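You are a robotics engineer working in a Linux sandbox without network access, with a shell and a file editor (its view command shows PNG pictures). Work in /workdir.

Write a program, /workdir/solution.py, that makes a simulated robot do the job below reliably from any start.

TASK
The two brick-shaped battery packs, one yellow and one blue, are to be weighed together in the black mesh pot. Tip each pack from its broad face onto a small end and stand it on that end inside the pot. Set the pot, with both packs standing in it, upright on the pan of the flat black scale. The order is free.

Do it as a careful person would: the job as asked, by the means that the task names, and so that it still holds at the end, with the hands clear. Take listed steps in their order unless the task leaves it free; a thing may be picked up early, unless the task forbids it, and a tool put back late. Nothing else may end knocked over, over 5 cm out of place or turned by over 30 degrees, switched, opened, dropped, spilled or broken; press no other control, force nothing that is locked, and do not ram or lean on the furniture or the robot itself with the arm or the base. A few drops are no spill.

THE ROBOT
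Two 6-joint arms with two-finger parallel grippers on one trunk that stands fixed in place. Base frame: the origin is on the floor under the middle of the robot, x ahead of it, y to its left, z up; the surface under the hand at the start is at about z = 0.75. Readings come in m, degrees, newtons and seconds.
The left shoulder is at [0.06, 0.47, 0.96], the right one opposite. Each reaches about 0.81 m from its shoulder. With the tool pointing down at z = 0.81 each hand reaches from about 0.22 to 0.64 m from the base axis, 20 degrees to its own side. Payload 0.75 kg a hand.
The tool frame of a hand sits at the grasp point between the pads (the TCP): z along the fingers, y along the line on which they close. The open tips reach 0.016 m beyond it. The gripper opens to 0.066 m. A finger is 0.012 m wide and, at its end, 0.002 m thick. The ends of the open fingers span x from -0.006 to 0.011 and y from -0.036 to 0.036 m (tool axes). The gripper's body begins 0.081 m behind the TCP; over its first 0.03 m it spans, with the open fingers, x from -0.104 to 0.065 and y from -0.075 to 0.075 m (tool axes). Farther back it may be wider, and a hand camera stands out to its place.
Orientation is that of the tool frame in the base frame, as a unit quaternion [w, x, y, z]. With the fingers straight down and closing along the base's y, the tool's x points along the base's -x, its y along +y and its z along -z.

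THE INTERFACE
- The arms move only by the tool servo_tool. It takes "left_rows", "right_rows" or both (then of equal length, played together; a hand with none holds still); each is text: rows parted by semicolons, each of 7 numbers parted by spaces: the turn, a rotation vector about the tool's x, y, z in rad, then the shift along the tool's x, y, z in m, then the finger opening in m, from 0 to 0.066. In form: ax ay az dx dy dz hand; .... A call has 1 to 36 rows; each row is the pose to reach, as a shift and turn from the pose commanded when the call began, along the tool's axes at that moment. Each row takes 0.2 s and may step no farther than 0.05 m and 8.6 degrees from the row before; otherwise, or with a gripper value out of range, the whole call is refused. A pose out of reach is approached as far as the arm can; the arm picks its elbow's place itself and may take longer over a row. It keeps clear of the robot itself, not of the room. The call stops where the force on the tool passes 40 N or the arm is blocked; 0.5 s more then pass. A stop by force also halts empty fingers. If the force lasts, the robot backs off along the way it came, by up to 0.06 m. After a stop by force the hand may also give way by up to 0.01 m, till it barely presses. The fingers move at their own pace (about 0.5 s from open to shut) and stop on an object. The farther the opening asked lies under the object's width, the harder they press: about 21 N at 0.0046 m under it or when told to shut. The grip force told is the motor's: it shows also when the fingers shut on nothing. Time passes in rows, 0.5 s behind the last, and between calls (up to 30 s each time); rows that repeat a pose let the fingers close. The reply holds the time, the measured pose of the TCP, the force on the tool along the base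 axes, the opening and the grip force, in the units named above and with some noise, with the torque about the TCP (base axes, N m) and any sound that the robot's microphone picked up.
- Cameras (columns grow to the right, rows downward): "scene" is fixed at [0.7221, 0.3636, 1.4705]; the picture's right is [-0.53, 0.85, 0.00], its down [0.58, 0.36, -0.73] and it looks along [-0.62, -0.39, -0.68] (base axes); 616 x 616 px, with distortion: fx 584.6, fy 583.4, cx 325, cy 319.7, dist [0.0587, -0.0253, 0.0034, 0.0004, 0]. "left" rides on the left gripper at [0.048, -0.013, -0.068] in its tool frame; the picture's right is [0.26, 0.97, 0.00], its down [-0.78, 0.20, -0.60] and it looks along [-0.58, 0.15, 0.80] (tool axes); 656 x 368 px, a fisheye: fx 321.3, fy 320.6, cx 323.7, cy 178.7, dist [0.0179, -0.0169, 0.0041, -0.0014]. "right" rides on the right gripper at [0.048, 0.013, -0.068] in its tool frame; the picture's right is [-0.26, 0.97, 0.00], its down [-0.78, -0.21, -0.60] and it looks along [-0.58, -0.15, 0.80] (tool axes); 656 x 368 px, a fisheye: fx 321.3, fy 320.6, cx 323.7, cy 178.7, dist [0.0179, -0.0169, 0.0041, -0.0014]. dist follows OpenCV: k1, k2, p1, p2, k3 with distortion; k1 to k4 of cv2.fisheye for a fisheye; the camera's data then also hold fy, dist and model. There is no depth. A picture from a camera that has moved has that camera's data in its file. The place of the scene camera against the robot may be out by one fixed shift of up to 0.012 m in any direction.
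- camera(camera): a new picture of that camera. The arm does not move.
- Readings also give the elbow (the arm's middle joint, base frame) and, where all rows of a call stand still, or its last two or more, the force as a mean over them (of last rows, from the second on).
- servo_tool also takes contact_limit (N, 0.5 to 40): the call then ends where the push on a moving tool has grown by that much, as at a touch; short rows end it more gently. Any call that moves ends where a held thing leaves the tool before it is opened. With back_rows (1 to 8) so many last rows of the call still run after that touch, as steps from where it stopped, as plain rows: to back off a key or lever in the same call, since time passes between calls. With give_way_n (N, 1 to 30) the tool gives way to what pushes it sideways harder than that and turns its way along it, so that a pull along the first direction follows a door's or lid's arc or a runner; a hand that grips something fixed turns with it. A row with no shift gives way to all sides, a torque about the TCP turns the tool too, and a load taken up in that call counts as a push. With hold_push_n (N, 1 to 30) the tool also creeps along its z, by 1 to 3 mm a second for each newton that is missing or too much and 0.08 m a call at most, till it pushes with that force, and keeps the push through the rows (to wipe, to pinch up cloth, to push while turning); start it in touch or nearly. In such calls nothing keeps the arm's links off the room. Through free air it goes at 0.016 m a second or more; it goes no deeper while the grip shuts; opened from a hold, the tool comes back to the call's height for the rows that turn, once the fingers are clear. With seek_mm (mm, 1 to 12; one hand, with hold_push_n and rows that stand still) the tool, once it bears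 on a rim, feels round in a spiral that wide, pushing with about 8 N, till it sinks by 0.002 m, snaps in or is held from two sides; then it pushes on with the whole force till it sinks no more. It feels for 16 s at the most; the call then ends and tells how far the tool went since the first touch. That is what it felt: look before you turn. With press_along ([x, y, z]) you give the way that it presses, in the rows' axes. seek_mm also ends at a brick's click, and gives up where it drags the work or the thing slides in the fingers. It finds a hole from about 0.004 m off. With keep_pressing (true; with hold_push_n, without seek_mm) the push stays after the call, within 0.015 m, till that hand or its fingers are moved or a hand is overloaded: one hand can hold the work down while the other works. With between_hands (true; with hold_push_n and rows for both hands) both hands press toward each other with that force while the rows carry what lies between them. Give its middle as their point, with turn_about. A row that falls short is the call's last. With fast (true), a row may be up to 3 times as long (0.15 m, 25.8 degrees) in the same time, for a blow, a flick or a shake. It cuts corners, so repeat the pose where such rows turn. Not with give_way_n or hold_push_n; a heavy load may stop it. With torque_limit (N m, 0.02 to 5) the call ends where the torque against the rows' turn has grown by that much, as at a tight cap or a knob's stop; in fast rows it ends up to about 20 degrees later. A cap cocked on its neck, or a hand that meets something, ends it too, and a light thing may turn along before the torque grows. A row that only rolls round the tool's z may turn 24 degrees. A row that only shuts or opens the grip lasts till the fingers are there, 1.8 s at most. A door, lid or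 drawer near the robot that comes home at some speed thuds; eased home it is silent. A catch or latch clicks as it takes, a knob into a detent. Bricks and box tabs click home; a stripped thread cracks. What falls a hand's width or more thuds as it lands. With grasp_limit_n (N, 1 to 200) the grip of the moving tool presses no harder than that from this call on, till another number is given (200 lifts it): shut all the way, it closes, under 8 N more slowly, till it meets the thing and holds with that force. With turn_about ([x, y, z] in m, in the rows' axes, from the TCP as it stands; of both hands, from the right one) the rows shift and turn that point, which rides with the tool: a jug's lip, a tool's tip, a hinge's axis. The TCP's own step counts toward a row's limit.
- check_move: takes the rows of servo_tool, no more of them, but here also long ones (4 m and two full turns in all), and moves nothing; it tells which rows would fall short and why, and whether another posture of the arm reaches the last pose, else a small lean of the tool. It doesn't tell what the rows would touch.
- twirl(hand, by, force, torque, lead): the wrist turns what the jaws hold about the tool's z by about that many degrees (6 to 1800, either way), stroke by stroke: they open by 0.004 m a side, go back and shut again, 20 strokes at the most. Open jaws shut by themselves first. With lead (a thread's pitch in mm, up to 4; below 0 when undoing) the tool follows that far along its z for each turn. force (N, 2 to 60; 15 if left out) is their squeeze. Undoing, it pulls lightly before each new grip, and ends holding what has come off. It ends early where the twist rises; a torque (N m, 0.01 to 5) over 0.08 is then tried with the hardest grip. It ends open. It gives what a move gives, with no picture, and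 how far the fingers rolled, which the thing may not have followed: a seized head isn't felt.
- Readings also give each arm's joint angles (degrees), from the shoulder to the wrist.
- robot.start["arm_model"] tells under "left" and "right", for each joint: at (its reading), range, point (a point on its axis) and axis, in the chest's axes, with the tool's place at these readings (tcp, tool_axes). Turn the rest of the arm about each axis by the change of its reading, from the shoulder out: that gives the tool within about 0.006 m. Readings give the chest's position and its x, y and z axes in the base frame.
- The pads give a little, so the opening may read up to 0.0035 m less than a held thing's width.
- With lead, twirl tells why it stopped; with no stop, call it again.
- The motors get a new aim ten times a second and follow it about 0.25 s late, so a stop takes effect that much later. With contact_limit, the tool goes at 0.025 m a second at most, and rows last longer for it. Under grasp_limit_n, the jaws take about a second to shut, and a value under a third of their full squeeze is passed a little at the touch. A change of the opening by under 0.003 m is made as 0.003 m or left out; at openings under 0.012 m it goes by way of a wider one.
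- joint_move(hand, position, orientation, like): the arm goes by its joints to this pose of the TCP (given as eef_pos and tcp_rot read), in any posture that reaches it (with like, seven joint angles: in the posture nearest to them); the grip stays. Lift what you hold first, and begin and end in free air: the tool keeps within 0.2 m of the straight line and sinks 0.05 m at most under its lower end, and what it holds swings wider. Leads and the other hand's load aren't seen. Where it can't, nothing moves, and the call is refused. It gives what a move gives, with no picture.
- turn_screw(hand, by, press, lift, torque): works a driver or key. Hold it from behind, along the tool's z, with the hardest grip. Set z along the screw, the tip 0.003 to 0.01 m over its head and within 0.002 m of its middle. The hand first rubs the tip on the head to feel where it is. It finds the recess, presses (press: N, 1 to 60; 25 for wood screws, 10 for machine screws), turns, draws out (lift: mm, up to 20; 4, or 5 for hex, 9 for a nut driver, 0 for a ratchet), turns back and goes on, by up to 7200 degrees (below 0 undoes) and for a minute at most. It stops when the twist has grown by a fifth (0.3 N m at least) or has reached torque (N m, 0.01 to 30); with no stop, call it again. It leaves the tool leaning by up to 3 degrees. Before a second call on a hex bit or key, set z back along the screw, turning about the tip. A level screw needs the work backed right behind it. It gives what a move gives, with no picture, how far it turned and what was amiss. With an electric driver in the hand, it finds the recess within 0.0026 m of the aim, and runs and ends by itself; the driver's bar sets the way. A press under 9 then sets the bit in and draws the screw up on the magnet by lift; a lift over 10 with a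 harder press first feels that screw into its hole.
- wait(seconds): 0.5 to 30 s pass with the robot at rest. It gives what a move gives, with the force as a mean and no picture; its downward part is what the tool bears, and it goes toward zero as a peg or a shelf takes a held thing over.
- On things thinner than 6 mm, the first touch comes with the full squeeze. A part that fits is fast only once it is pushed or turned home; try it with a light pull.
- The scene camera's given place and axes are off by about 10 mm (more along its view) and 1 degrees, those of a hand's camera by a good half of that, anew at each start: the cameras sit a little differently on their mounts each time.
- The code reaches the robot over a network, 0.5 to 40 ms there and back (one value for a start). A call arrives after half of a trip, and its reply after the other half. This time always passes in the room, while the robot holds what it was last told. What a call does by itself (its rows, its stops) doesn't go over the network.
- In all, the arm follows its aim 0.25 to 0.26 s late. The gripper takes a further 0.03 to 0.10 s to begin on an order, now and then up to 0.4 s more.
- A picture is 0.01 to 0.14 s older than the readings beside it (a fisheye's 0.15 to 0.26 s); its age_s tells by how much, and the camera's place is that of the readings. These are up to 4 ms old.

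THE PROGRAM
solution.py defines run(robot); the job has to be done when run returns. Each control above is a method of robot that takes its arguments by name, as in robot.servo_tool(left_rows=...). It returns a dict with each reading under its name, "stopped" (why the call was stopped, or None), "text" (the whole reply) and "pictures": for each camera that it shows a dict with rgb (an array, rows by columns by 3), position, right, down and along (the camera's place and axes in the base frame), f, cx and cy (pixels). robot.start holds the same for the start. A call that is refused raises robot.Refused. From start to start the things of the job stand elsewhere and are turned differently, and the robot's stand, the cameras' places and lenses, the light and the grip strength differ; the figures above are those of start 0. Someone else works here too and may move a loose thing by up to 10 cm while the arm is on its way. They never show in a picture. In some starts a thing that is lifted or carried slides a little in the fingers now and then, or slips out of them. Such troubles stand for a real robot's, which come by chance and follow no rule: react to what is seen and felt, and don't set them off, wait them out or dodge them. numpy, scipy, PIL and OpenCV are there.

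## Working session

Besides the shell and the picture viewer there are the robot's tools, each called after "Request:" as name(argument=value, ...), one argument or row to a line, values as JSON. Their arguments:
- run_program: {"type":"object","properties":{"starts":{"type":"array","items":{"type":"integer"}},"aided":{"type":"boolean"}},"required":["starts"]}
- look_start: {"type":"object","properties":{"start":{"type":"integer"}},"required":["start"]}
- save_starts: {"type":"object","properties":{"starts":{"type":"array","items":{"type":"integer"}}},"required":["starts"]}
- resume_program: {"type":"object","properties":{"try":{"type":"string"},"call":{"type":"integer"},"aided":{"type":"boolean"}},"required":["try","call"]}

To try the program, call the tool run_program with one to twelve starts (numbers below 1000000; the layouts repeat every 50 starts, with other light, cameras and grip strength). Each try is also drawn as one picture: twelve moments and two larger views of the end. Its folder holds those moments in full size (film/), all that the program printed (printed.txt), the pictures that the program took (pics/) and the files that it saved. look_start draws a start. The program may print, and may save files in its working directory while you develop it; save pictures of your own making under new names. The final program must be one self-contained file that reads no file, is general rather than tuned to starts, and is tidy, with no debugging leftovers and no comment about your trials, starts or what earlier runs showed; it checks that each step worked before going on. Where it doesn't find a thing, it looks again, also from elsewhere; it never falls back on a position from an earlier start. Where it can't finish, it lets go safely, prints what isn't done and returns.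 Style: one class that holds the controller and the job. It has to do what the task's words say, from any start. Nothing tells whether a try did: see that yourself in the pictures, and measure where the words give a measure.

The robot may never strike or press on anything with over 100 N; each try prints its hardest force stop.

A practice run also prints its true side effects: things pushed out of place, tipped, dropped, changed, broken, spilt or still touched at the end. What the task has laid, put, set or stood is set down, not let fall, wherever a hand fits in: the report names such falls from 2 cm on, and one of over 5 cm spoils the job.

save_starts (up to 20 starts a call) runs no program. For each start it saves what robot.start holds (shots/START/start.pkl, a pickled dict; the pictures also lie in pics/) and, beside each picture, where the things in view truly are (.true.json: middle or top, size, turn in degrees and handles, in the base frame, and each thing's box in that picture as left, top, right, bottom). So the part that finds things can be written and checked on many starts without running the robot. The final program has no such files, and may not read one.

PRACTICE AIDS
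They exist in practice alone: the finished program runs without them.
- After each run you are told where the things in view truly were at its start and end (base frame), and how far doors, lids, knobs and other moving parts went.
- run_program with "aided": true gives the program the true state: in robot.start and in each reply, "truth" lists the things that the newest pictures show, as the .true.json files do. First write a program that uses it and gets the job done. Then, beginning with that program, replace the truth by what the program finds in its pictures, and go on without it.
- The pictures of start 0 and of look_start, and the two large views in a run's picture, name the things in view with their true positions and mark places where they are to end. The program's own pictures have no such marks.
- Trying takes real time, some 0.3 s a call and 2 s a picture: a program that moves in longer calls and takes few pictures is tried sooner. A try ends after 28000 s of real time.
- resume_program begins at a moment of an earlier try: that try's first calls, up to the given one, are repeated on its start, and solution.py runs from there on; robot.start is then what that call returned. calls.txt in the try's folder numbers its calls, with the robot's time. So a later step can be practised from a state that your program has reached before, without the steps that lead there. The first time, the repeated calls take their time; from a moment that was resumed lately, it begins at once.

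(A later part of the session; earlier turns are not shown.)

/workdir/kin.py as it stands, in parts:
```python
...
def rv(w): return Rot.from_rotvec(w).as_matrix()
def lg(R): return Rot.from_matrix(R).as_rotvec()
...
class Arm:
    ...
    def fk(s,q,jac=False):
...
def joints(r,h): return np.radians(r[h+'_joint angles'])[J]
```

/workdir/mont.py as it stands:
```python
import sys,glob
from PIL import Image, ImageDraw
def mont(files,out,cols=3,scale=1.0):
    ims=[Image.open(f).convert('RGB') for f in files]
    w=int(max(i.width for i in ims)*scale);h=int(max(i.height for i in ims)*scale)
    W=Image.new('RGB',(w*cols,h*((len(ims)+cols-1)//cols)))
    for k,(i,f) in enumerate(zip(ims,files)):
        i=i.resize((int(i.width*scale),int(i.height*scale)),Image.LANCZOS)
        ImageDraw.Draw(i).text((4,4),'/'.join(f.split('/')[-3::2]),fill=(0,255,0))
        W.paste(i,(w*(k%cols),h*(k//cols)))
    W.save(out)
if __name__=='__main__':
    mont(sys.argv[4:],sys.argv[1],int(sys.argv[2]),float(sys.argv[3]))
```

View /workdir/m.png

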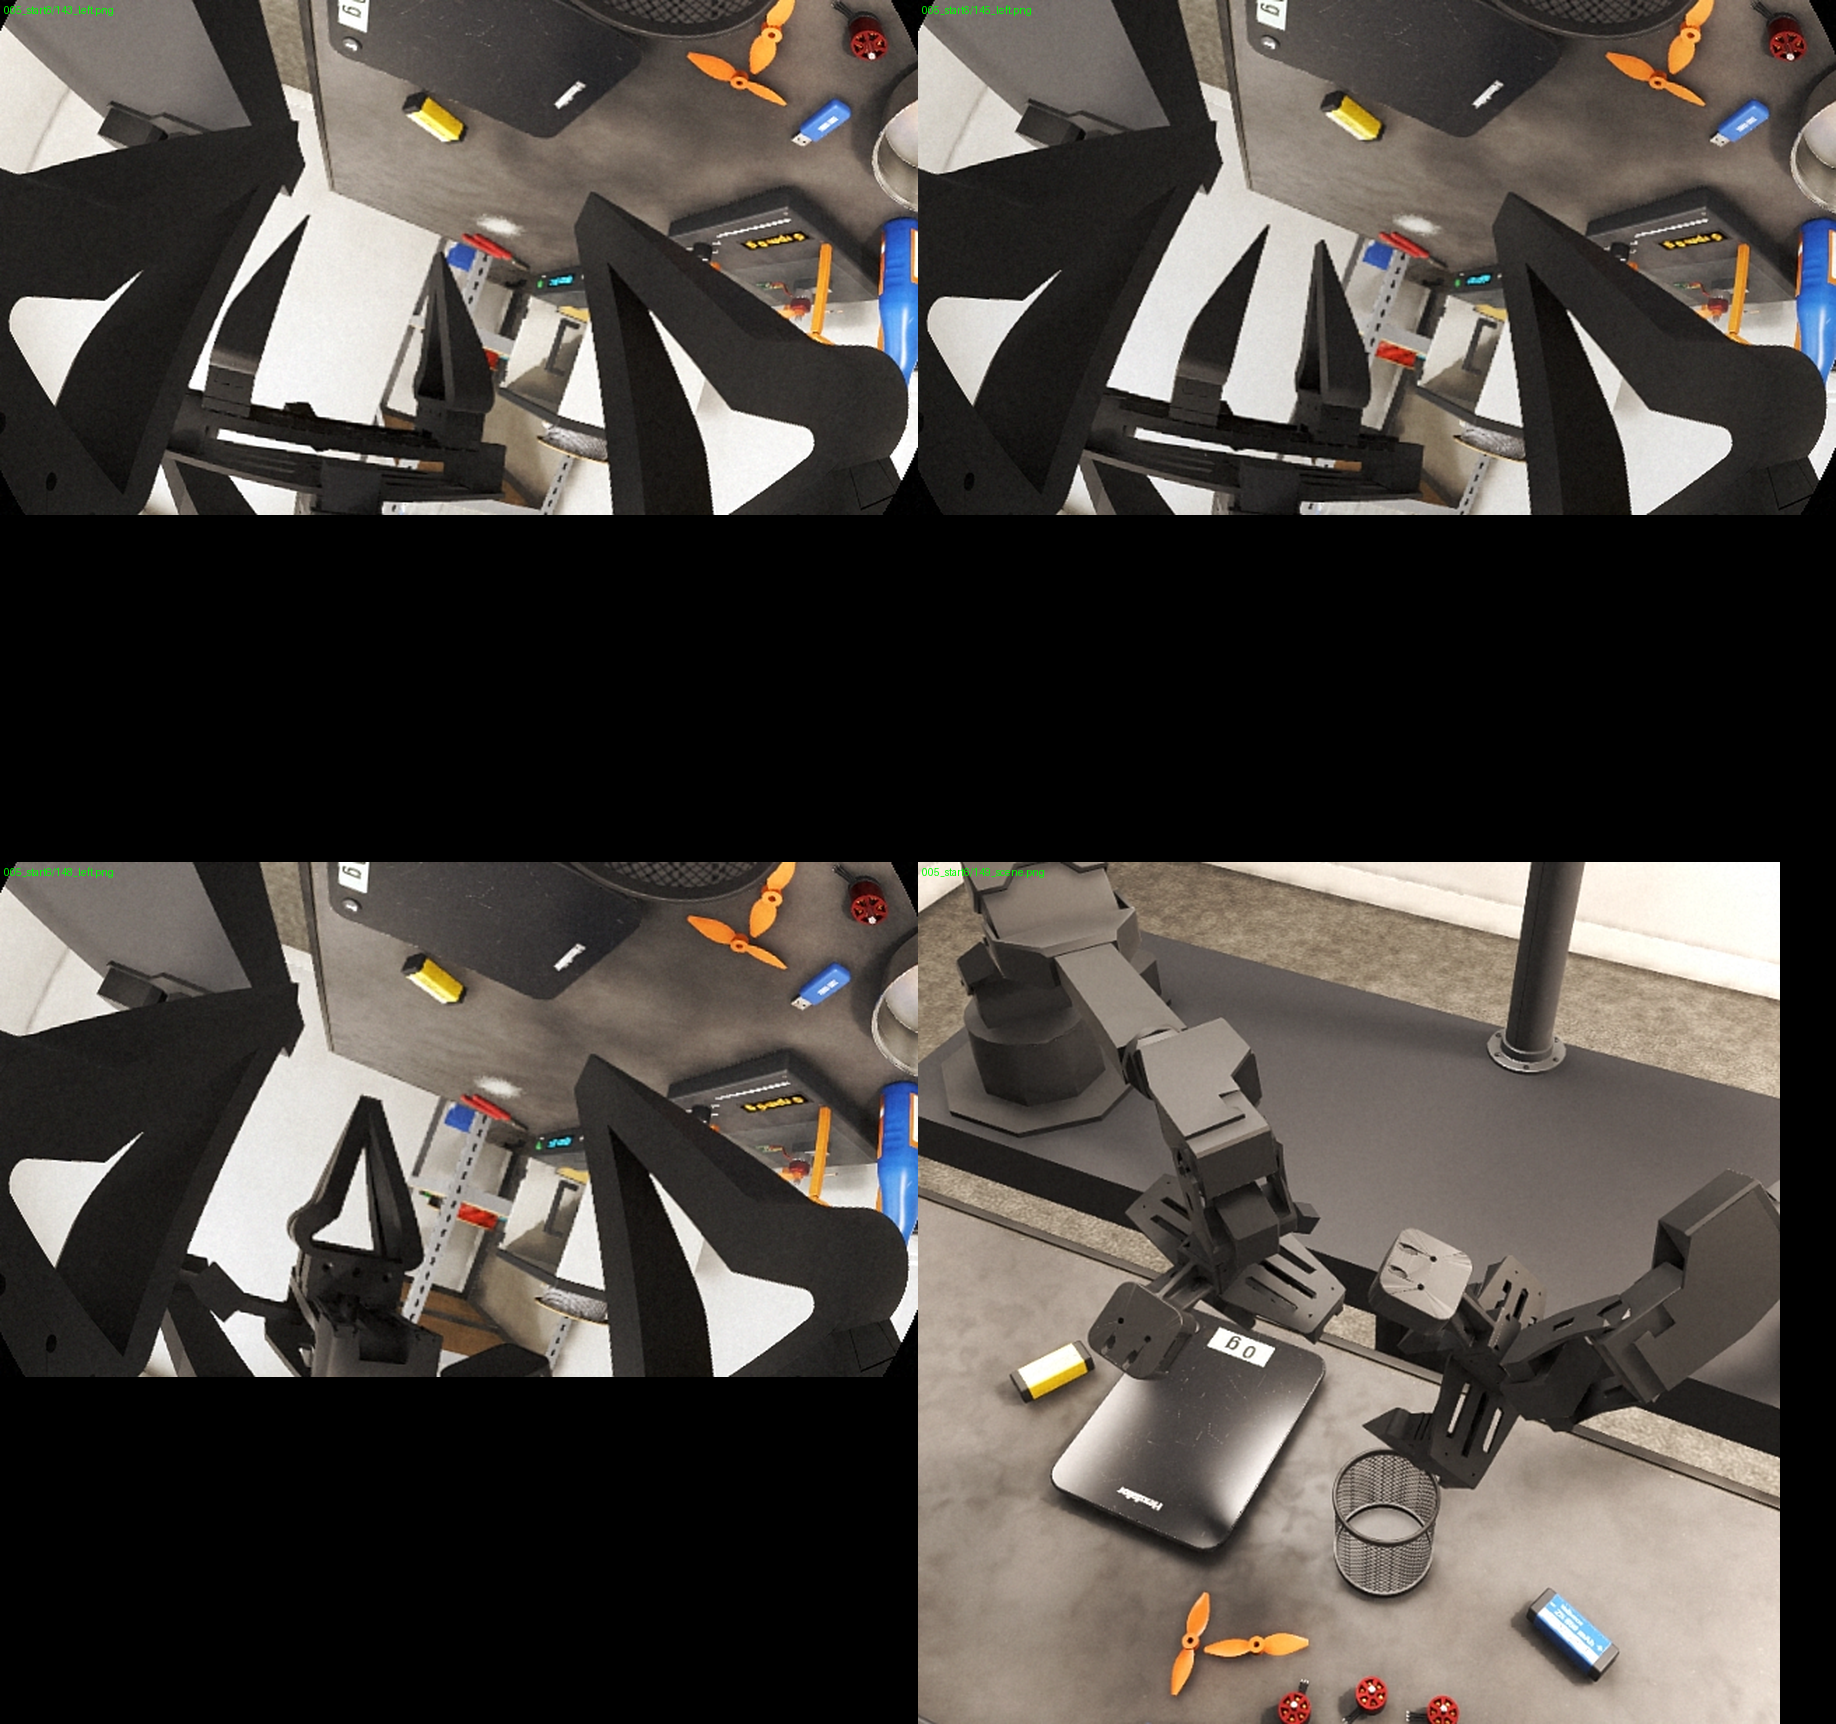

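View /workdir/m0.png

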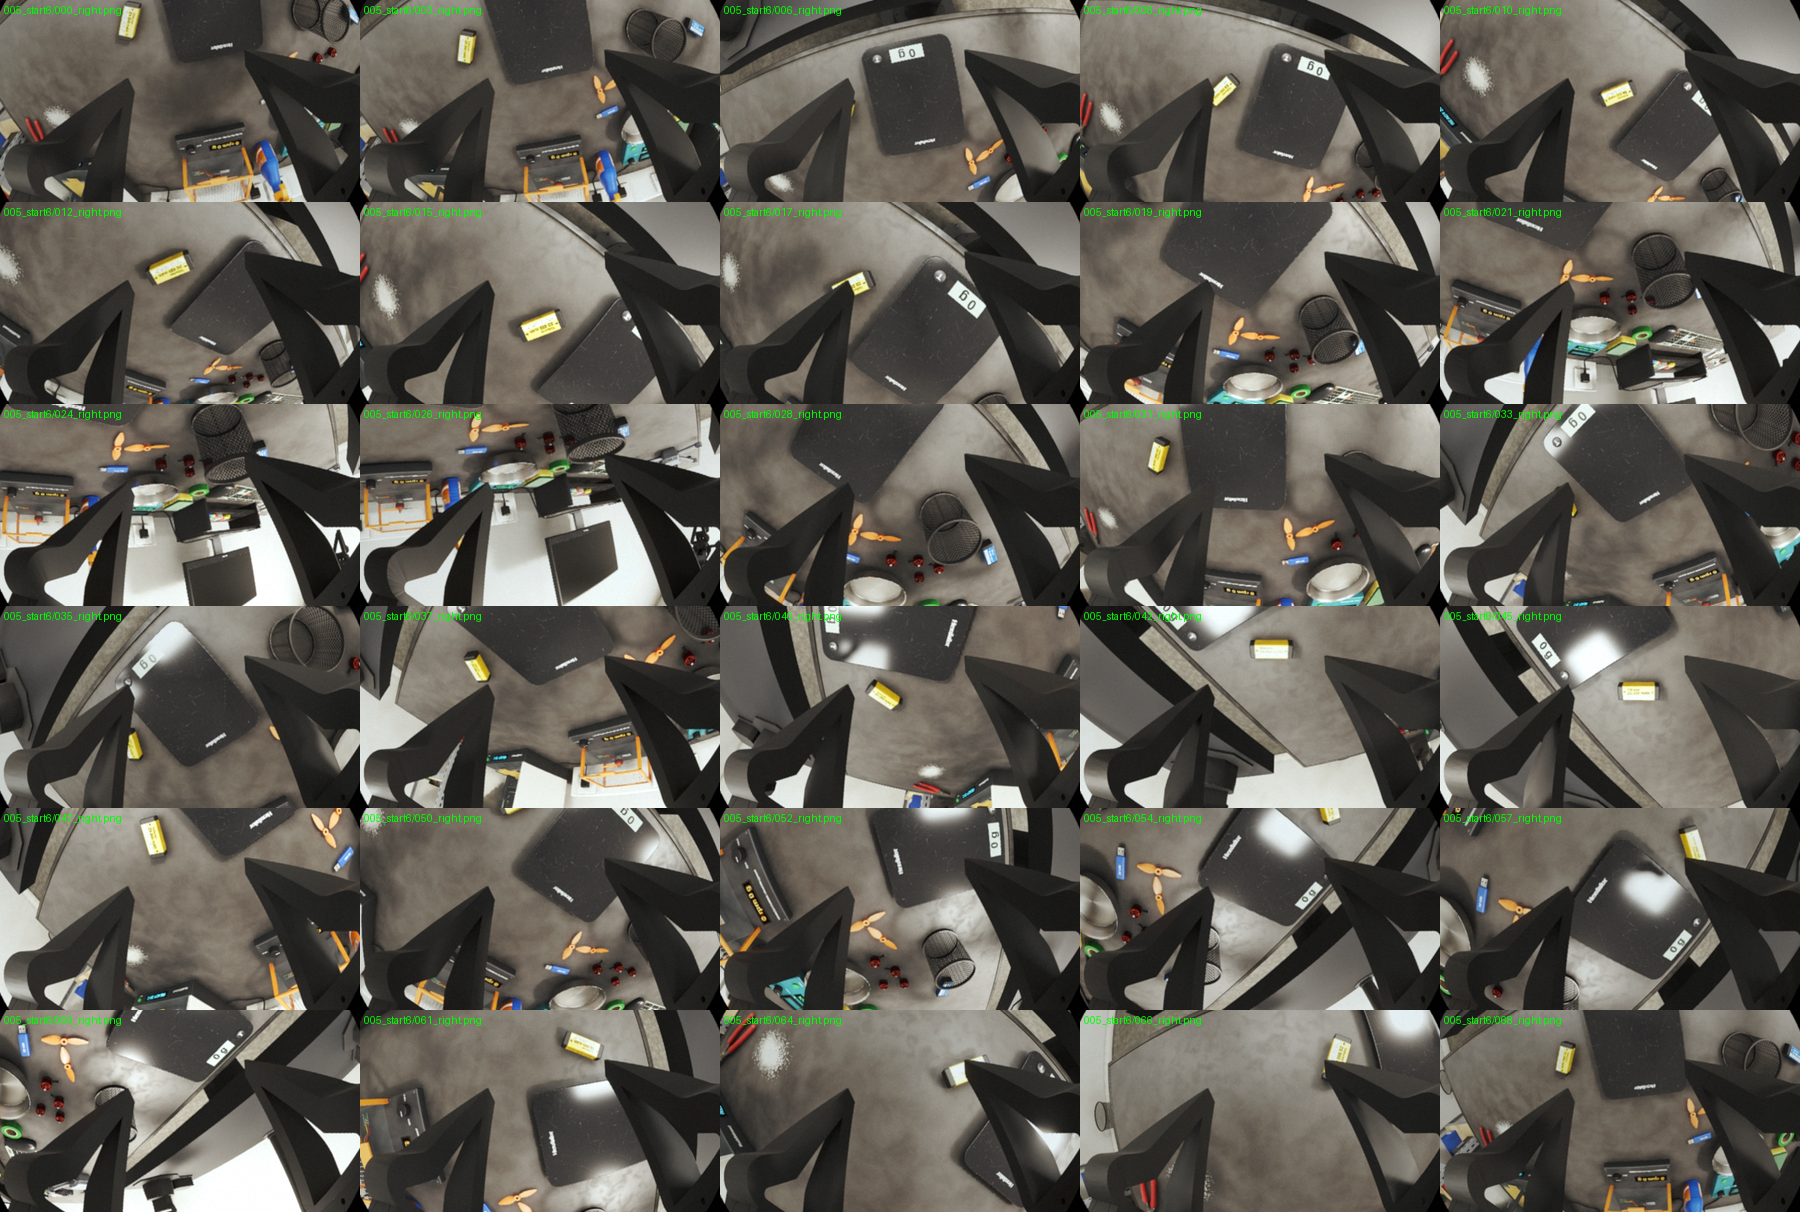

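```bash
cd /workdir; cat > camlib.py <<'E'
import numpy as np, cv2
class Cam:
    def __init__(s,pic):
        s.rgb=pic['rgb'];s.p=np.array(pic['position'],float)
        M=np.array([pic['right'],pic['down'],pic['along']],float).T
        U,_,V=np.linalg.svd(M);s.R=U@V
        s.f=np.array([pic['f'],pic.get('fy',pic['f'])]);s.c=np.array([pic['cx'],pic['cy']]);s.d=np.array(pic['dist'],float);s.fish=pic['model']=='fisheye'
    def pix(s,X):
        x,y,z=X[...,0],X[...,1],X[...,2]
        if s.fish:
            r=np.hypot(x,y)+1e-12;t=np.arctan2(r,z);t2=t*t;k=s.d
            g=t*(1+t2*(k[0]+t2*(k[1]+t2*(k[2]+t2*k[3]))))/r
            return np.stack([x*g,y*g],-1)*s.f+s.c
        x=x/z;y=y/z;r2=x*x+y*y;k1,k2,p1,p2,k3=s.d;g=1+r2*(k1+r2*(k2+r2*k3))
        return np.stack([x*g+2*p1*x*y+p2*(r2+2*x*x),y*g+p1*(r2+2*y*y)+2*p2*x*y],-1)*s.f+s.c
    def proj(s,P): return s.pix((np.asarray(P)-s.p)@s.R)
    def ray(s,uv):
        u=(np.asarray(uv,float)-s.c)/s.f
        if s.fish:
            td=np.linalg.norm(u,axis=-1)+1e-12;t=td.copy();k=s.d
            for _ in range(8):
                t2=t*t;t=td/(1+t2*(k[0]+t2*(k[1]+t2*(k[2]+t2*k[3]))))
            return np.concatenate([u*(np.sin(t)/td)[...,None],np.cos(t)[...,None]],-1)
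        X=np.concatenate([u,np.ones(u.shape[:-1]+(1,))],-1)
        for _ in range(8): X[...,:2]+=u-(s.pix(X)-s.c)/s.f
        return X/np.linalg.norm(X,axis=-1,keepdims=True)
E
cat > ba.py <<'E'
from kin import *
from camlib import *
import pickle,sys,itertools
from scipy.optimize import least_squares
from scipy.sparse import lil_matrix
np.set_printoptions(precision=2,suppress=True,linewidth=200)
run=sys.argv[1]
S,L=pickle.load(open(run+'/log.pkl','rb'))
V=[l for l in L if l['kind']=='cam' and l['c']!='scene'][:int(sys.argv[2]) if len(sys.argv)>2 else 999]
C=[Cam(v['pic']) for v in V]
sift=cv2.SIFT_create(contrastThreshold=0.012)
F=[]
masks={}
for h in('left','right'):
    G=np.array([cv2.cvtColor(c.rgb,cv2.COLOR_RGB2GRAY) for c,v in zip(C,V) if v['c']==h])
    if len(G): masks[h]=cv2.erode((np.percentile(G,60,axis=0)>75).astype(np.uint8),np.ones((7,7)))
for c,v in zip(C,V):
    g=cv2.cvtColor(c.rgb,cv2.COLOR_RGB2GRAY)
    k,d=sift.detectAndCompute(g,masks[v['c']]); uv=np.array([x.pt for x in k])-0.25
    d=np.sqrt(d/d.sum(1,keepdims=True))
    F.append((uv,d,c.ray(uv)))
print([len(f[0]) for f in F])
par={}
def find(a):
    while par.setdefault(a,a)!=a:a=par[a]
    return a
rng=np.random.default_rng(0)
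for i,j in itertools.combinations(range(len(C)),2):
    D=F[i][1]@F[j][1].T;b=D.argmax(1);s=np.sort(D,1)[:,-2:];s=np.sqrt(np.maximum(2-2*s,0))
    ok=np.where((s[:,1]<0.8*s[:,0])&(D.argmax(0)[b]==np.arange(len(b))))[0]
    if len(ok)<12:continue
    a=F[i][2][ok];bb=F[j][2][b[ok]]
    wa=a@C[i].R.T;wb=bb@C[j].R.T
    # rough consistency on the table plane
    pa=C[i].p+wa*((0.77-C[i].p[2])/np.minimum(wa[:,2],-.05))[:,None]
    e=np.degrees(np.arccos(np.clip(np.sum((pa-C[j].p)/np.linalg.norm(pa-C[j].p,axis=1)[:,None]*wb,1),-1,1)))
    g=(e<14)&(wa[:,2]<-0.1)&(a[:,2]>.3)&(bb[:,2]>.3)
    if g.sum()<12:continue
    E,m=cv2.findEssentialMat(a[g,:2]/a[g,2:],bb[g,:2]/bb[g,2:],np.eye(3),cv2.USAC_MAGSAC,0.999,1.5/320)
    if m is None or m.sum()<11:continue
    for k in ok[g][m.ravel()>0]: par[find((i,k))]=find((j,b[k]))
T={}
for a in list(par):T.setdefault(find(a),[]).append(a)
obs=[];X=[]
for t in T.values():
    if len(t)<3 or len({i for i,_ in t})<len(t)*0.8:continue
    P=[]
    for i,k in t:
        w=C[i].R@F[i][2][k];P.append(C[i].p+w*(0.76-C[i].p[2])/min(w[2],-.05))
    P=np.median(P,0)
    if np.linalg.norm(P[:2]-[.4,0])>0.8:continue
    for i,k in t:obs.append((i,len(X),*F[i][0][k]))
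    X.append(P)
obs=np.array(obs);X=np.array(X);n=len(C)
print(len(X),len(obs),np.bincount(obs[:,0].astype(int),minlength=n))
p0=np.array([c.p for c in C]);R0=np.array([c.R for c in C]);isl=np.array([v['c']=='left' for v in V])
cl=next((c for c,v in zip(C,V) if v['c']=='left'),C[0]);cr=next((c for c,v in zip(C,V) if v['c']=='right'),C[0])
from scipy.sparse import coo_matrix,diags,vstack,identity
from scipy.sparse.linalg import spsolve
ci=obs[:,0].astype(int);pi=obs[:,1].astype(int);uv=obs[:,2:]
def res(cp,X):
    R=Rot.from_rotvec(cp[:,3:]).as_matrix()@R0
    Y=np.einsum('ni,nij->nj',X[pi]-(p0+cp[:,:3])[ci],R[ci])
    return np.where(isl[ci][:,None],cl.pix(Y),cr.pix(Y))-uv
cp=np.zeros((n,6));X0=X.copy()
for it in range(40):
    r=res(cp,X);sc=max(0.7,20*0.75**it);w=1/np.sqrt(1+(r**2).sum(1)/sc**2)/0.7
    rows=[];cols=[];vals=[]
    for k in range(9):
        c2=cp.copy();X2=X.copy()
        if k<6:c2[:,k]+=1e-6
        else:X2[:,k-6]+=1e-6
        d=(res(c2,X2)-r)/1e-6*w[:,None]
        for a in range(2):rows.append(np.arange(len(r))*2+a);cols.append(ci*6+k if k<6 else n*6+pi*3+k-6);vals.append(d[:,a])
    Jm=coo_matrix((np.concatenate(vals),(np.concatenate(rows),np.concatenate(cols))),shape=(2*len(r),n*6+X.size)).tocsr()
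    pw=np.r_[np.tile([1/.03]*3+[1/.15]*3,n),np.tile([1/.3,1/.3,1/.3],len(X))]**2
    x=np.r_[cp.ravel(),(X-X0).ravel()]
    H=Jm.T@Jm+diags(pw);H=H+diags(H.diagonal()*1e-6)
    dx=-spsolve(H.tocsc(),Jm.T@(r*w[:,None]).ravel()+pw*x)
    cp+=dx[:n*6].reshape(n,6);X+=np.clip(dx[n*6:].reshape(-1,3),-.05,.05)
r=np.linalg.norm(res(cp,X),axis=1);print('median',np.median(r),(r<1.5).mean())
good=np.bincount(pi,r<1.5)>=3
pickle.dump(dict(cp=cp,X=X,good=good,obs=obs,r=r,p0=p0,R0=R0,h=[v['c'] for v in V],q=[joints(v['r'],v['c']) for v in V],ninl=np.bincount(ci,r<1.5,n)),open(run+'/ba.pkl','wb'))
for i in range(n): print(i,V[i]['c'],int((r[ci==i]<1.5).sum()),cp[i,:3]*1000,np.degrees(cp[i,3:]),np.degrees(joints(V[i]['r'],V[i]['c'])))
E
time python3 ba.py runs/005_start6 58
```

```text
[1034, 815, 650, 633, 853, 556, 552, 1070, 1348, 1610, 1447, 854, 701, 1024, 765, 1111, 714, 544, 575, 777, 695, 842, 757, 590, 812, 660, 538, 485, 907, 1337, 1023, 1042, 1106, 1223, 926, 998, 1300, 1689, 2049, 1772, 1114, 1195, 1282, 863, 1780, 1283, 1066, 911, 1452, 1342, 1050, 1044, 999, 1230, 1041, 978, 1063, 1279]
1611 7967 [231 123 176 139 159 132 135 189 219 155 107 152 210 162  69 135  80  44  78 138 144 154 127 107 117 108  61  21 219 225 149 185 149 113 124 166 193 134  55  57 195 224 226  86 182 141  94  88 275
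 256 112  63  57  32 138  85  50 222]
median 0.3427837406793431 0.8368269110079076
0 right 196 [-2.08 -4.7   0.76] [0.67 0.69 0.49] [51.3 17.4 77.4  0.  85.  51.1]
1 right 105 [ 0.08 -4.88  1.41] [1.6  0.37 0.34] [ 47.3  23.8  71.1  18.2 101.5  48.5]
2 right 161 [ 1.82 -1.31  1.93] [ 1.75  1.29 -0.17] [ 45.1  18.8  81.2   6.6 105.   15.4]
3 right 128 [1.14 3.49 1.44] [ 1.56  1.27 -0.17] [ 38.3   2.7 101.5  -3.9  96.1 -11.4]
4 right 130 [1.13 2.68 3.4 ] [ 0.77  0.75 -0.24] [ 35.5  -5.6 122.7   0.   63.5 -14.6]
5 right 121 [1.14 1.72 2.42] [ 1.68  1.25 -0.72] [ 38.9  11.9 104.7  -5.3  92.1  -9.8]
6 right 128 [ 4.1  -1.32  2.44] [ 1.32  1.7  -0.49] [48.7 24.1 86.1 -0.8 99.2 -1.1]
7 right 151 [ 4.2  -3.72  1.81] [0.52 1.22 0.15] [52.8 24.2 80.2  0.  78.1  2.7]
8 right 176 [ 5.3  -5.35  1.45] [-0.44  0.83 -0.02] [57.2 19.8 88.5 -3.2 53.5  8.5]
9 right 127 [ 7.33 -6.24  0.38] [-0.8  -0.17 -1.12] [ 58.3  14.7 109.7 -18.3  18.4  23.5]
10 right 89 [ 8.84 -6.93  0.18] [-0.55 -0.13 -2.5 ] [ 59.   13.8 115.6 -61.4   8.4  67.3]
11 right 117 [ 5.69 -5.63  1.39] [0.97 1.24 0.64] [ 55.9  43.8  43.7   0.9 103.9   5.9]
12 right 180 [ 1.87 -7.51  2.59] [0.84 1.22 0.84] [ 55.9  44.1  43.5   0.9 103.9  45.8]
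13 right 124 [-2.33 -7.09  2.61] [0.81 0.91 0.91] [ 55.9  44.1  43.5   1.  104.   85.8]
14 right 57 [-2.3  -6.95  4.53] [1.38 0.05 0.72] [ 49.   45.6  42.6  19.6 105.7  84.2]
15 right 117 [-3.09 -6.45  2.54] [0.07 1.88 0.47] [ 62.8  45.2  46.5 -17.7 101.9  88.8]
16 right 72 [-6.99 -3.28  3.45] [0.57 0.84 0.73] [ 47.9  44.9  44.6  -0.8 103.6 117.2]
17 right 38 [-6.2   5.29  1.6 ] [0.33 1.66 0.38] [ 39.6  27.4  72.3  -1.8  93.1 149.4]
18 right 62 [-8.16  3.71  3.66] [0.2  0.21 0.12] [ 34.9  15.7  89.6   9.   71.  143.2]
19 right 120 [-6.98 -3.73  4.43] [1.18 0.62 0.22] [39.4 25.3 72.8 -1.8 92.9 69.8]
20 right 119 [ 0.21 -2.24  2.14] [1.28 0.88 0.14] [ 39.5  25.5  72.6  -1.9  93.2 -10.2]
21 right 134 [ 2.76 -1.49  1.89] [1.07 1.24 0.54] [ 40.1  43.2  44.6  -2.  103.4 -49.9]
22 right 107 [0.06 3.8  0.99] [0.75 1.16 0.57] [ 40.2  43.5  44.1  -2.  103.6 -99.9]
23 right 91 [ 1.01  3.58 -1.52] [0.18 1.99 0.02] [ 47.2  43.   50.8 -20.5  98.2 -95.9]
24 right 94 [0.06 3.45 3.35] [0.95 0.06 0.88] [  33.5   48.2   37.3   16.8  110.1 -100.9]
25 right 90 [ 2.81 -0.24  0.52] [1.13 2.09 0.17] [ 42.7  50.5  35.5 -22.6 121.  -56.5]
26 right 55 [ 0.19 -0.53  3.57] [ 1.83  1.35 -0.54] [ 29.3  42.5  61.2 -13.  112.4 -22.5]
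27 right 19 [-2.19 -3.48  8.08] [ 2.73  0.56 -0.27] [ 18.3  28.2  81.8   2.5 105.   19.8]
28 right 196 [-1.11 -7.23  1.27] [1.04 1.12 0.8 ] [ 51.1  30.8  55.2   0.2 105.3  50.9]
29 left 190 [ 4.31  3.86 -4.69] [-0.31 -0.48  1.51] [51.2 17.4 77.5  0.1 85.  51.3]
30 left 127 [ 6.66  4.18 -5.05] [ 0.61 -0.47  0.98] [ 47.3  23.8  71.1  18.3 101.6  48.5]
31 left 150 [ 8.66 -0.58 -5.76] [ 0.55 -0.9   1.25] [ 45.   18.8  81.2   6.7 105.1  15.6]
32 left 116 [10.14 -3.55 -6.62] [ 0.19 -0.99  1.43] [ 38.3   2.9 101.3  -3.8  96.3 -11.3]
33 left 82 [10.96 -3.73 -5.13] [-0.26 -0.33  1.68] [ 35.4  -5.3 122.4   0.1  64.  -14.8]
34 left 99 [11.56 -5.44 -6.98] [ 0.56 -1.3   1.4 ] [ 38.8  12.  104.7  -5.1  92.4 -10.1]
35 left 138 [ 9.52 -2.33 -4.5 ] [ 0.55 -1.29  1.25] [48.5 24.1 86.1 -0.6 99.5 -1.4]
36 left 154 [ 6.36 -0.1  -3.01] [-0.06 -0.6   1.54] [52.7 24.1 79.8  0.  78.3  2.8]
37 left 100 [ 6.18  2.54 -2.41] [-0.59  0.06  1.41] [57.1 19.7 88.6 -2.9 53.6  8.2]
38 left 43 [ 6.05  1.46 -4.22] [-1.15  0.31  1.5 ] [ 58.4  14.7 109.6 -18.5  18.6  24.2]
39 left 47 [ 8.08  3.65 -3.39] [-1.5   0.06  1.32] [ 58.9  13.6 115.8 -62.4   8.1  68.2]
40 left 147 [ 5.3   0.86 -3.05] [ 0.07 -1.1   1.41] [ 55.9  43.8  43.6   0.9 104.    6. ]
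41 left 185 [ 4.75  3.03 -2.35] [ 0.07 -0.85  1.45] [ 55.8  43.9  43.6   1.2 103.9  45.5]
42 left 206 [ 3.05  4.21 -1.97] [-0.08 -0.85  1.47] [ 55.8  44.   43.3   1.3 104.3  85.8]
43 left 72 [ 2.87  3.99 -2.46] [ 0.73 -0.62  1.19] [ 48.9  45.7  42.6  20.  105.9  84.1]
44 left 145 [ 2.23  3.32 -1.21] [-0.77 -1.22  1.62] [ 62.7  45.3  46.1 -17.5 102.   88.9]
45 left 122 [ 1.23  1.6  -0.33] [-0.16 -1.01  1.44] [ 47.6  45.2  44.9  -0.3 103.7 117.5]
46 left 82 [ 0.68 -2.54 -1.91] [-0.31 -1.03  1.41] [ 39.5  27.4  72.   -1.8  93.4 149.4]
47 left 72 [1.8  0.23 0.05] [-1.01  0.08  1.51] [ 34.9  15.8  89.4   9.   71.1 143.1]
48 left 237 [ 3.92  0.47 -2.21] [-0.33 -0.73  1.61] [39.4 25.5 72.6 -1.8 93.3 69.9]
49 left 226 [ 5.62 -2.58 -3.99] [-0.03 -0.97  1.46] [ 39.4  25.5  72.5  -1.8  93.3 -10. ]
50 left 85 [ 3.63 -3.56 -2.04] [-0.08 -1.03  1.44] [ 40.1  43.4  44.4  -1.8 103.6 -49.8]
51 left 50 [ 1.11 -5.95 -0.89] [-0.06 -1.27  1.39] [  40.2   43.5   44.1   -1.9  103.7 -100. ]
52 left 44 [-3.51 -8.18 -2.19] [-0.19 -2.56  1.47] [ 47.2  42.8  51.  -20.2  98.  -96. ]
53 left 28 [-1.18 -6.03  0.49] [ 0.64 -1.52  1.44] [  33.3   48.2   37.4   16.8  110.1 -101.1]
54 left 108 [ 3.31 -6.53 -3.6 ] [-0.05 -1.94  1.21] [ 42.5  50.4  35.5 -22.2 121.  -56.2]
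55 left 71 [ 8.34 -7.35 -3.99] [ 0.7  -1.46  1.05] [ 29.3  42.7  60.9 -13.  112.4 -22.4]
56 left 45 [ 9.95 -4.05 -4.39] [ 0.6  -0.49  1.04] [ 18.2  28.   82.1   2.8 105.   19.7]
57 left 192 [ 3.79  3.15 -3.63] [-0.   -0.74  1.48] [ 51.1  30.8  55.2   0.6 105.4  51.1]
real	1m1.600s
user	1m11.529s
sys	0m2.477s
```

```bash
cd /workdir; (python3 ba.py runs/005_start0 58 > runs/005_start0/ba.txt &) ; cat > fit1.py <<'E'
from kin import *
import pickle,sys
from scipy.optimize import least_squares
np.set_printoptions(precision=2,suppress=True,linewidth=200)
run=sys.argv[1]
S,L=pickle.load(open(run+'/log.pkl','rb'));B=pickle.load(open(run+'/ba.pkl','rb'))
V=[l for l in L if l['kind']=='cam' and l['c']!='scene']
X=B['X'][B['good']]
# table plane
best=None;rng=np.random.default_rng(0)
for _ in range(3000):
    s=X[rng.choice(len(X),3)];A=np.c_[s[:,:2],np.ones(3)]
    if abs(np.linalg.det(A))<1e-2:continue
    c=np.linalg.solve(A,s[:,2]);d=np.abs(X[:,:2]@c[:2]+c[2]-X[:,2]);k=(d<0.0012).sum()
    if abs(c[:2]).max()<.08 and (best is None or k>best[0]):best=(k,c)
c=best[1];i=np.abs(X[:,:2]@c[:2]+c[2]-X[:,2])<.0015;c=np.linalg.lstsq(np.c_[X[i,:2],np.ones(i.sum())],X[i,2],rcond=None)[0]
print('plane',i.sum(),len(X),np.degrees(c[:2]),(c[2]+.4*c[0])*1000)
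nrm=np.array([-c[0],-c[1],1]);nrm/=np.linalg.norm(nrm);G=rv(np.cross(nrm,[0,0,1]));o=np.array([.4,0,c[2]+.4*c[0]])
P=(B['p0']+B['cp'][:,:3]-o)@G.T;R=G@Rot.from_rotvec(B['cp'][:,3:]).as_matrix()@B['R0']
arms={h:Arm(S,h) for h in('left','right')}
def torq(a,q):
    p,Rt,Jm,Pj=a.fk(q,True);A=Jm[3:].T
    cs=[(1,.8,Pj[1]*.3+Pj[2]*.7),(2,.73,(Pj[2]+Pj[4])/2+0.1*(Pj[4]-Pj[2])),(4,.12,Pj[4]+Rt[:,2]*.04),(5,.75,p+Rt@[-.012,0,-.1])]
    return np.array([sum(A[i]@np.cross(c-Pj[i],[0,0,-9.81*m]) for k,m,c in cs if k>=i) for i in range(6)])
n=len(P);H=B['h'];Q=B['q'];T=np.array([torq(arms[h],q) for h,q in zip(H,Q)])
Qc=[]
def model(x,i):
    h=H[i];a=arms[h];y=x[4:].reshape(2,-1)[int(h=='left')]
    dq=y[:6]+y[6:12]*T[i]+y[12:18]*np.tanh(T[i]/0.05)
    p,Rt=a.fk(Q[i]);p2,R2=a.fk(Q[i]+dq)
    pc=Rt.T@(B['p0'][i]-p);Rc=Rt.T@B['R0'][i]
    pc=p2+R2@(pc+y[18:21]);Rc=R2@rv(y[21:24])@Rc
    Gz=rv([0,0,x[2]])
    return np.r_[(Gz@P[i]*(1+x[3])+[.4+x[0],x[1],.75]-pc)*1000,np.degrees(lg(Gz@R[i]@Rc.T))],(p2-p)*1000,np.degrees(lg(R2@Rt.T))
pr=np.r_[[.02,.02,.05,.05],np.tile(np.r_[[.03]*6,[1e-5,.01,.01,.03,.03,.03],[1e-5,1e-5,1e-5,.02,.02,.02],[.006]*3,[.01]*3],2)]
def f(x): return np.r_[np.concatenate([model(x,i)[0]/np.r_[[.7]*3,[.15]*3]*(B['ninl'][i]>30) for i in range(n)]),x/pr]
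x=least_squares(f,np.zeros(len(pr)),x_scale=pr,loss='soft_l1',max_nfev=15).x
print(x[:4]*1000)
for y in x[4:].reshape(2,-1): print('off',np.degrees(y[:6]),'comp',np.degrees(y[6:12]),'play',np.degrees(y[12:18]),'mount',y[18:21]*1000,np.degrees(y[21:24]))
for i in range(n): print(i,int(B['ninl'][i]),*model(x,i),T[i])
E
python3 fit1.py runs/005_start6
```

```text
plane 247 1277 [ 2.32 -1.03] 772.3145764052739
[-7.53  4.66 15.   21.01]
off [-1.12  2.35 -0.16  3.   -0.91 -2.65] comp [-0.   -0.13  0.27  2.15  0.29  0.04] play [ 0.    0.   -0.   -0.01 -0.09  0.52] mount [ 0.28 -6.59  2.41] [-0.44 -0.22 -0.11]
off [-0.49  2.53  0.36  0.64 -0.59  1.64] comp [-0.   -0.09  0.01  0.79  0.49  0.02] play [-0.    0.    0.   -0.01 -0.06  0.25] mount [-1.39  4.37 -0.81] [-0.03  0.21 -0.2 ]
0 196 [ 0.09 -2.8   1.96  0.21  0.01  0.06] [ -1.14   2.07 -15.27] [1.03 3.22 1.18] [0.   7.   3.89 0.07 0.06 0.  ]
1 105 [ 1.19 -2.53  0.58  0.25  0.15  0.56] [  1.25   2.06 -11.25] [1.93 2.77 0.7 ] [ 0.    7.39  3.67 -0.18 -0.16  0.  ]
2 161 [ 1.59 -0.96  0.3   0.14  0.14  0.2 ] [ -1.08   2.59 -12.01] [2.12 3.45 0.57] [ 0.    6.78  3.54 -0.06 -0.25 -0.  ]
3 128 [ 1.99 -1.08 -0.49  0.04 -0.33  0.16] [ -3.15   3.74 -13.07] [2.07 3.73 0.57] [ 0.    5.1   3.54  0.03 -0.19  0.  ]
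4 130 [ 0.79 -1.09 -0.43  0.03  0.11  0.42] [ -3.79   1.55 -12.57] [1.3  2.78 0.1 ] [ 0.    4.14  3.5  -0.02  0.08  0.  ]
5 121 [ 1.71  0.09 -1.82 -0.01 -0.33  0.45] [ -5.1    2.49 -12.23] [ 2.24  3.72 -0.21] [ 0.    5.69  3.14  0.05 -0.3   0.  ]
6 128 [ 1.5   0.01  0.03 -0.   -0.03  0.41] [ -3.57   1.13 -12.53] [1.88 3.86 0.07] [ 0.    7.05  3.31  0.01 -0.31 -0.  ]
7 151 [-0.53 -1.19  1.68  0.12  0.24  0.22] [ -1.85  -0.26 -14.74] [0.95 3.1  0.7 ] [ 0.    7.54  3.78  0.    0.05 -0.  ]
8 176 [-1.36 -1.39  3.02  0.16  0.45  0.2 ] [ -0.37  -2.66 -16.69] [-0.02  2.55  0.41] [ 0.    7.32  3.98  0.04  0.33 -0.  ]
9 127 [-2.3   1.06  0.54  0.7   0.23  0.02] [  2.19  -7.22 -17.26] [-0.86  1.85 -0.63] [ 0.    6.56  3.72  0.07  0.5  -0.  ]
10 89 [-0.85  1.6   0.29  1.35  0.15 -1.34] [  2.1   -8.46 -18.34] [-1.27  2.02 -0.71] [ 0.    6.34  3.6   0.08  0.24 -0.  ]
11 117 [-1.26 -1.38  1.73  0.35 -0.13 -0.05] [ -0.19   0.13 -14.08] [1.18 3.49 1.52] [ 0.    9.09  3.78 -0.   -0.07 -0.  ]
12 180 [-0.94 -0.41  1.57  0.09  0.07  0.01] [ -0.49   0.33 -14.04] [1.27 3.6  1.63] [ 0.    9.08  3.75  0.05 -0.1  -0.01]
13 124 [ 0.05 -0.55  0.99  0.19 -0.   -0.05] [ -0.58   0.51 -14.02] [1.33 3.64 1.68] [ 0.    9.03  3.7   0.08 -0.15 -0.02]
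14 57 [-0.31 -0.21  0.38  0.02  0.18  0.42] [  1.95   0.26 -11.1 ] [2.1  2.62 1.16] [ 0.    9.09  3.67 -0.17 -0.17 -0.02]
15 117 [-0.88  1.43  3.1   0.4  -0.2  -0.56] [ -2.61  -0.62 -17.77] [0.38 4.74 1.61] [ 0.    9.07  3.67  0.32 -0.17 -0.02]
16 72 [ 0.92  0.44 -1.56 -0.26  0.11 -0.19] [ -0.87   0.41 -14.26] [1.86 3.52 1.59] [ 0.    9.01  3.63  0.09 -0.22 -0.02]
17 38 [ 5.2   1.45 -3.74 -0.46  1.01  0.1 ] [ -2.04   1.35 -14.43] [2.11 3.3  0.95] [ 0.    7.59  3.55  0.07 -0.25 -0.01]
18 62 [ 2.18 -0.81 -1.84 -0.    0.66  0.32] [ -0.38   0.37 -13.75] [1.57 2.23 0.6 ] [ 0.    6.63  3.69 -0.06 -0.02 -0.01]
19 120 [ 1.01 -0.29 -1.53 -0.21 -0.01 -0.18] [ -2.11   1.69 -14.6 ] [2.1  3.37 1.13] [ 0.    7.55  3.69  0.11 -0.12 -0.02]
20 119 [-0.68 -0.61 -1.17 -0.09 -0.24 -0.02] [ -1.76   1.08 -14.6 ] [1.91 3.25 0.99] [ 0.    7.62  3.74  0.01 -0.07  0.  ]
21 134 [-1.09 -1.27 -1.5  -0.06  0.04 -0.06] [ -0.12  -0.11 -14.62] [1.92 3.07 1.43] [ 0.    9.02  3.75 -0.04 -0.1   0.01]
22 107 [-0.78 -1.26 -1.78  0.06  0.01 -0.04] [  0.08  -0.16 -14.63] [1.89 3.02 1.38] [ 0.    8.97  3.68 -0.06 -0.17  0.02]
23 91 [-0.55  0.24 -0.83  0.11 -0.3  -0.17] [ -2.36  -0.87 -18.23] [1.3  4.18 1.14] [ 0.    8.93  3.67  0.19 -0.16  0.02]
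24 94 [-0.86 -1.35 -3.04 -0.29 -0.04  0.48] [  2.36  -1.02 -11.69] [2.4  1.98 1.02] [ 0.    9.19  3.61 -0.29 -0.21  0.02]
25 90 [-1.83  1.31 -1.65 -0.23 -0.42 -0.28] [ -0.11  -0.47 -17.06] [2.17 4.41 1.49] [ 0.    9.24  3.53  0.2  -0.28  0.01]
26 55 [ 1.61  4.77 -4.53 -1.07 -0.11  0.23] [ -3.34   0.41 -14.93] [3.46 3.6  0.3 ] [ 0.    8.57  3.35  0.13 -0.39  0.  ]
27 19 [ 5.58 -0.38 -3.66 -0.58  0.87  0.71] [ -1.9    2.66 -11.82] [3.89 2.24 0.01] [ 0.    7.35  3.24 -0.   -0.38 -0.01]
28 196 [ 0.71 -3.59  0.14  0.13  0.05 -0.16] [ -0.3    2.03 -14.34] [1.46 3.6  1.74] [ 0.    8.08  3.74  0.07 -0.1  -0.01]
29 190 [-0.64  2.88  0.48 -0.23  0.02 -0.03] [  2.16  -0.35 -17.1 ] [0.93 1.6  2.21] [0.   7.   3.89 0.07 0.06 0.  ]
30 127 [ 1.02  2.87  0.78 -0.11  0.13 -0.56] [  2.86  -0.41 -15.58] [1.63 1.52 2.22] [ 0.    7.39  3.67 -0.18 -0.16  0.  ]
31 150 [ 1.22  0.96  0.05 -0.05  0.06 -0.22] [  1.79  -0.28 -14.56] [1.44 1.24 2.15] [ 0.    6.78  3.54 -0.07 -0.25 -0.  ]
32 116 [ 1.18  1.31 -0.4  -0.05 -0.16 -0.05] [  1.    -0.43 -13.24] [1.06 1.42 2.16] [ 0.    5.12  3.54  0.03 -0.19  0.  ]
33 82 [ 0.86  0.91 -1.09 -0.13 -0.03 -0.09] [ -1.11   1.48 -13.01] [0.74 1.89 2.44] [ 0.    4.17  3.5  -0.02  0.07  0.  ]
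34 99 [ 2.43 -1.16 -2.18  0.19 -0.17 -0.09] [ -1.14   1.14 -12.84] [1.17 1.14 2.17] [ 0.    5.69  3.14  0.05 -0.3   0.  ]
35 138 [ 1.18 -0.09  0.28 -0.03  0.07 -0.2 ] [ -0.1    1.42 -14.46] [1.38 0.91 2.14] [ 0.    7.05  3.3   0.01 -0.31  0.  ]
36 154 [-1.18  0.83  0.61 -0.21  0.16 -0.09] [  0.87   1.75 -17.14] [1.01 1.44 2.3 ] [ 0.    7.54  3.8   0.    0.06 -0.  ]
37 100 [-1.23  1.84  0.88 -0.56  0.31 -0.16] [  1.16   2.64 -18.67] [0.86 1.89 2.26] [ 0.    7.31  3.98  0.04  0.33 -0.  ]
38 43 [-2.44 -0.98 -2.13 -0.9   0.06  0.15] [  0.76   4.77 -19.18] [0.69 2.33 2.09] [ 0.    6.56  3.73  0.07  0.5  -0.  ]
39 47 [ 0.18  0.83 -1.44 -1.13 -0.6   0.37] [  0.03   4.75 -19.73] [0.61 2.72 1.71] [ 0.    6.32  3.6   0.08  0.23 -0.  ]
40 147 [-1.42  0.84  0.55 -0.26 -0.02 -0.01] [  1.91   1.13 -17.71] [1.17 1.15 2.09] [ 0.    9.09  3.78 -0.   -0.07 -0.  ]
41 185 [-0.8   0.36  0.8  -0.13  0.1   0.04] [  1.82   1.07 -17.72] [1.14 1.19 2.04] [ 0.    9.07  3.75  0.05 -0.09 -0.01]
42 206 [ 0.12  0.37  0.43 -0.1   0.1   0.08] [  1.84   0.94 -17.76] [1.12 1.19 2.01] [ 0.    9.02  3.69  0.07 -0.15 -0.02]
43 72 [-0.23  0.19 -0.32  0.27  0.04 -0.3 ] [  2.49   1.   -17.06] [1.5  1.46 2.11] [ 0.    9.09  3.66 -0.18 -0.17 -0.02]
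44 145 [-0.86 -0.83  0.94 -0.36 -0.01  0.46] [  1.03   1.54 -18.61] [0.76 0.97 1.78] [ 0.    9.08  3.67  0.31 -0.17 -0.02]
45 122 [ 1.3  -0.03 -1.03  0.13  0.    0.04] [  1.25   1.58 -17.76] [0.91 1.25 2.01] [ 0.    9.02  3.62  0.08 -0.23 -0.02]
46 82 [ 1.99  0.22 -1.84  0.14 -0.05 -0.11] [  0.84   1.14 -16.78] [0.77 1.42 2.16] [ 0.    7.6   3.55  0.07 -0.25 -0.01]
47 72 [ 3.    2.5   1.45 -0.42  0.36 -0.14] [  1.04   1.65 -16.78] [0.64 2.04 2.33] [ 0.    6.64  3.7  -0.06 -0.02 -0.01]
48 237 [ 1.1   0.02 -0.87  0.02 -0.1   0.12] [  0.95   0.9  -16.69] [0.75 1.52 2.11] [ 0.    7.56  3.69  0.11 -0.12 -0.02]
49 226 [-1.02  0.66 -1.04 -0.02 -0.22 -0.06] [  1.06   1.13 -16.65] [0.83 1.48 2.19] [ 0.    7.62  3.74  0.01 -0.07  0.  ]
50 85 [-1.4   1.87 -0.85 -0.06 -0.    0.01] [  1.54   1.72 -17.82] [0.79 1.34 2.13] [ 0.    9.03  3.75 -0.04 -0.1   0.01]
51 50 [-0.81  1.36 -0.4   0.07 -0.04 -0.06] [  1.67   1.67 -17.91] [0.78 1.3  2.15] [ 0.    8.97  3.68 -0.06 -0.17  0.02]
52 44 [-5.1  -1.6  -0.22  0.35 -0.98  0.24] [  0.66   2.11 -18.66] [0.45 0.99 1.95] [ 0.    8.92  3.67  0.18 -0.16  0.02]
53 28 [-4.03  1.24 -0.52  0.36 -0.68 -0.12] [  2.33   1.85 -17.24] [1.15 1.65 2.24] [ 0.    9.19  3.61 -0.29 -0.22  0.02]
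54 108 [-1.86 -0.89 -0.97  0.09 -0.19  0.33] [  1.78   1.57 -17.7 ] [0.67 0.7  1.61] [ 0.    9.23  3.53  0.19 -0.28  0.01]
55 71 [ 1.64 -2.6  -2.17  0.72 -0.05 -0.07] [ -0.88   2.22 -16.29] [0.76 0.89 1.81] [ 0.    8.59  3.35  0.13 -0.39  0.  ]
56 45 [ 3.67 -1.11 -2.32  0.64  0.18 -0.34] [ -0.64   1.17 -14.37] [0.84 1.48 2.03] [ 0.    7.33  3.23 -0.01 -0.38 -0.01]
57 192 [-0.51  1.83  0.66 -0.11  0.06  0.11] [  2.64  -0.55 -17.06] [1.09 1.33 2.01] [ 0.    8.08  3.74  0.06 -0.1  -0.01]
```

```bash
cd /workdir; python3 - <<'E'
import pickle,numpy as np,cv2
for run in ['runs/005_start6','runs/005_start0']:
    B=pickle.load(open(run+'/ba.pkl','rb'));X=B['X'][B['good']]
    im=np.full((1000,1600,3),255,np.uint8)
    for x,y,z in X:
        c=cv2.applyColorMap(np.uint8([[np.clip((z-.73)/.07*255,0,255)]]),cv2.COLORMAP_JET)[0,0].tolist()
        cv2.circle(im,(int(800-y*1200),int(1100-x*1200)),3,c,-1)
    cv2.imwrite(run+'/pc.png',im)
E
python3 mont.py m.png 1 0.7 runs/005_start6/pc.png runs/005_start0/pc.png; cat runs/005_start0/ba.txt | cut -c1-120 | head -70
```

```text
Traceback (most recent call last):
  File "<stdin>", line 3, in <module>
FileNotFoundError: [Errno 2] No such file or directory: 'runs/005_start0/ba.pkl'
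Traceback (most recent call last):
  File "/workdir/mont.py", line 13, in <module>
    mont(sys.argv[4:],sys.argv[1],int(sys.argv[2]),float(sys.argv[3]))
    ~~~~^^^^^^^^^^^^^^^^^^^^^^^^^^^^^^^^^^^^^^^^^^^^^^^^^^^^^^^^^^^^^^
  File "/workdir/mont.py", line 4, in mont
    ims=[Image.open(f).convert('RGB') for f in files]
         ~~~~~~~~~~^^^
FileNotFoundError: [Errno 2] No such file or directory: 'runs/005_start0/pc.png'
```

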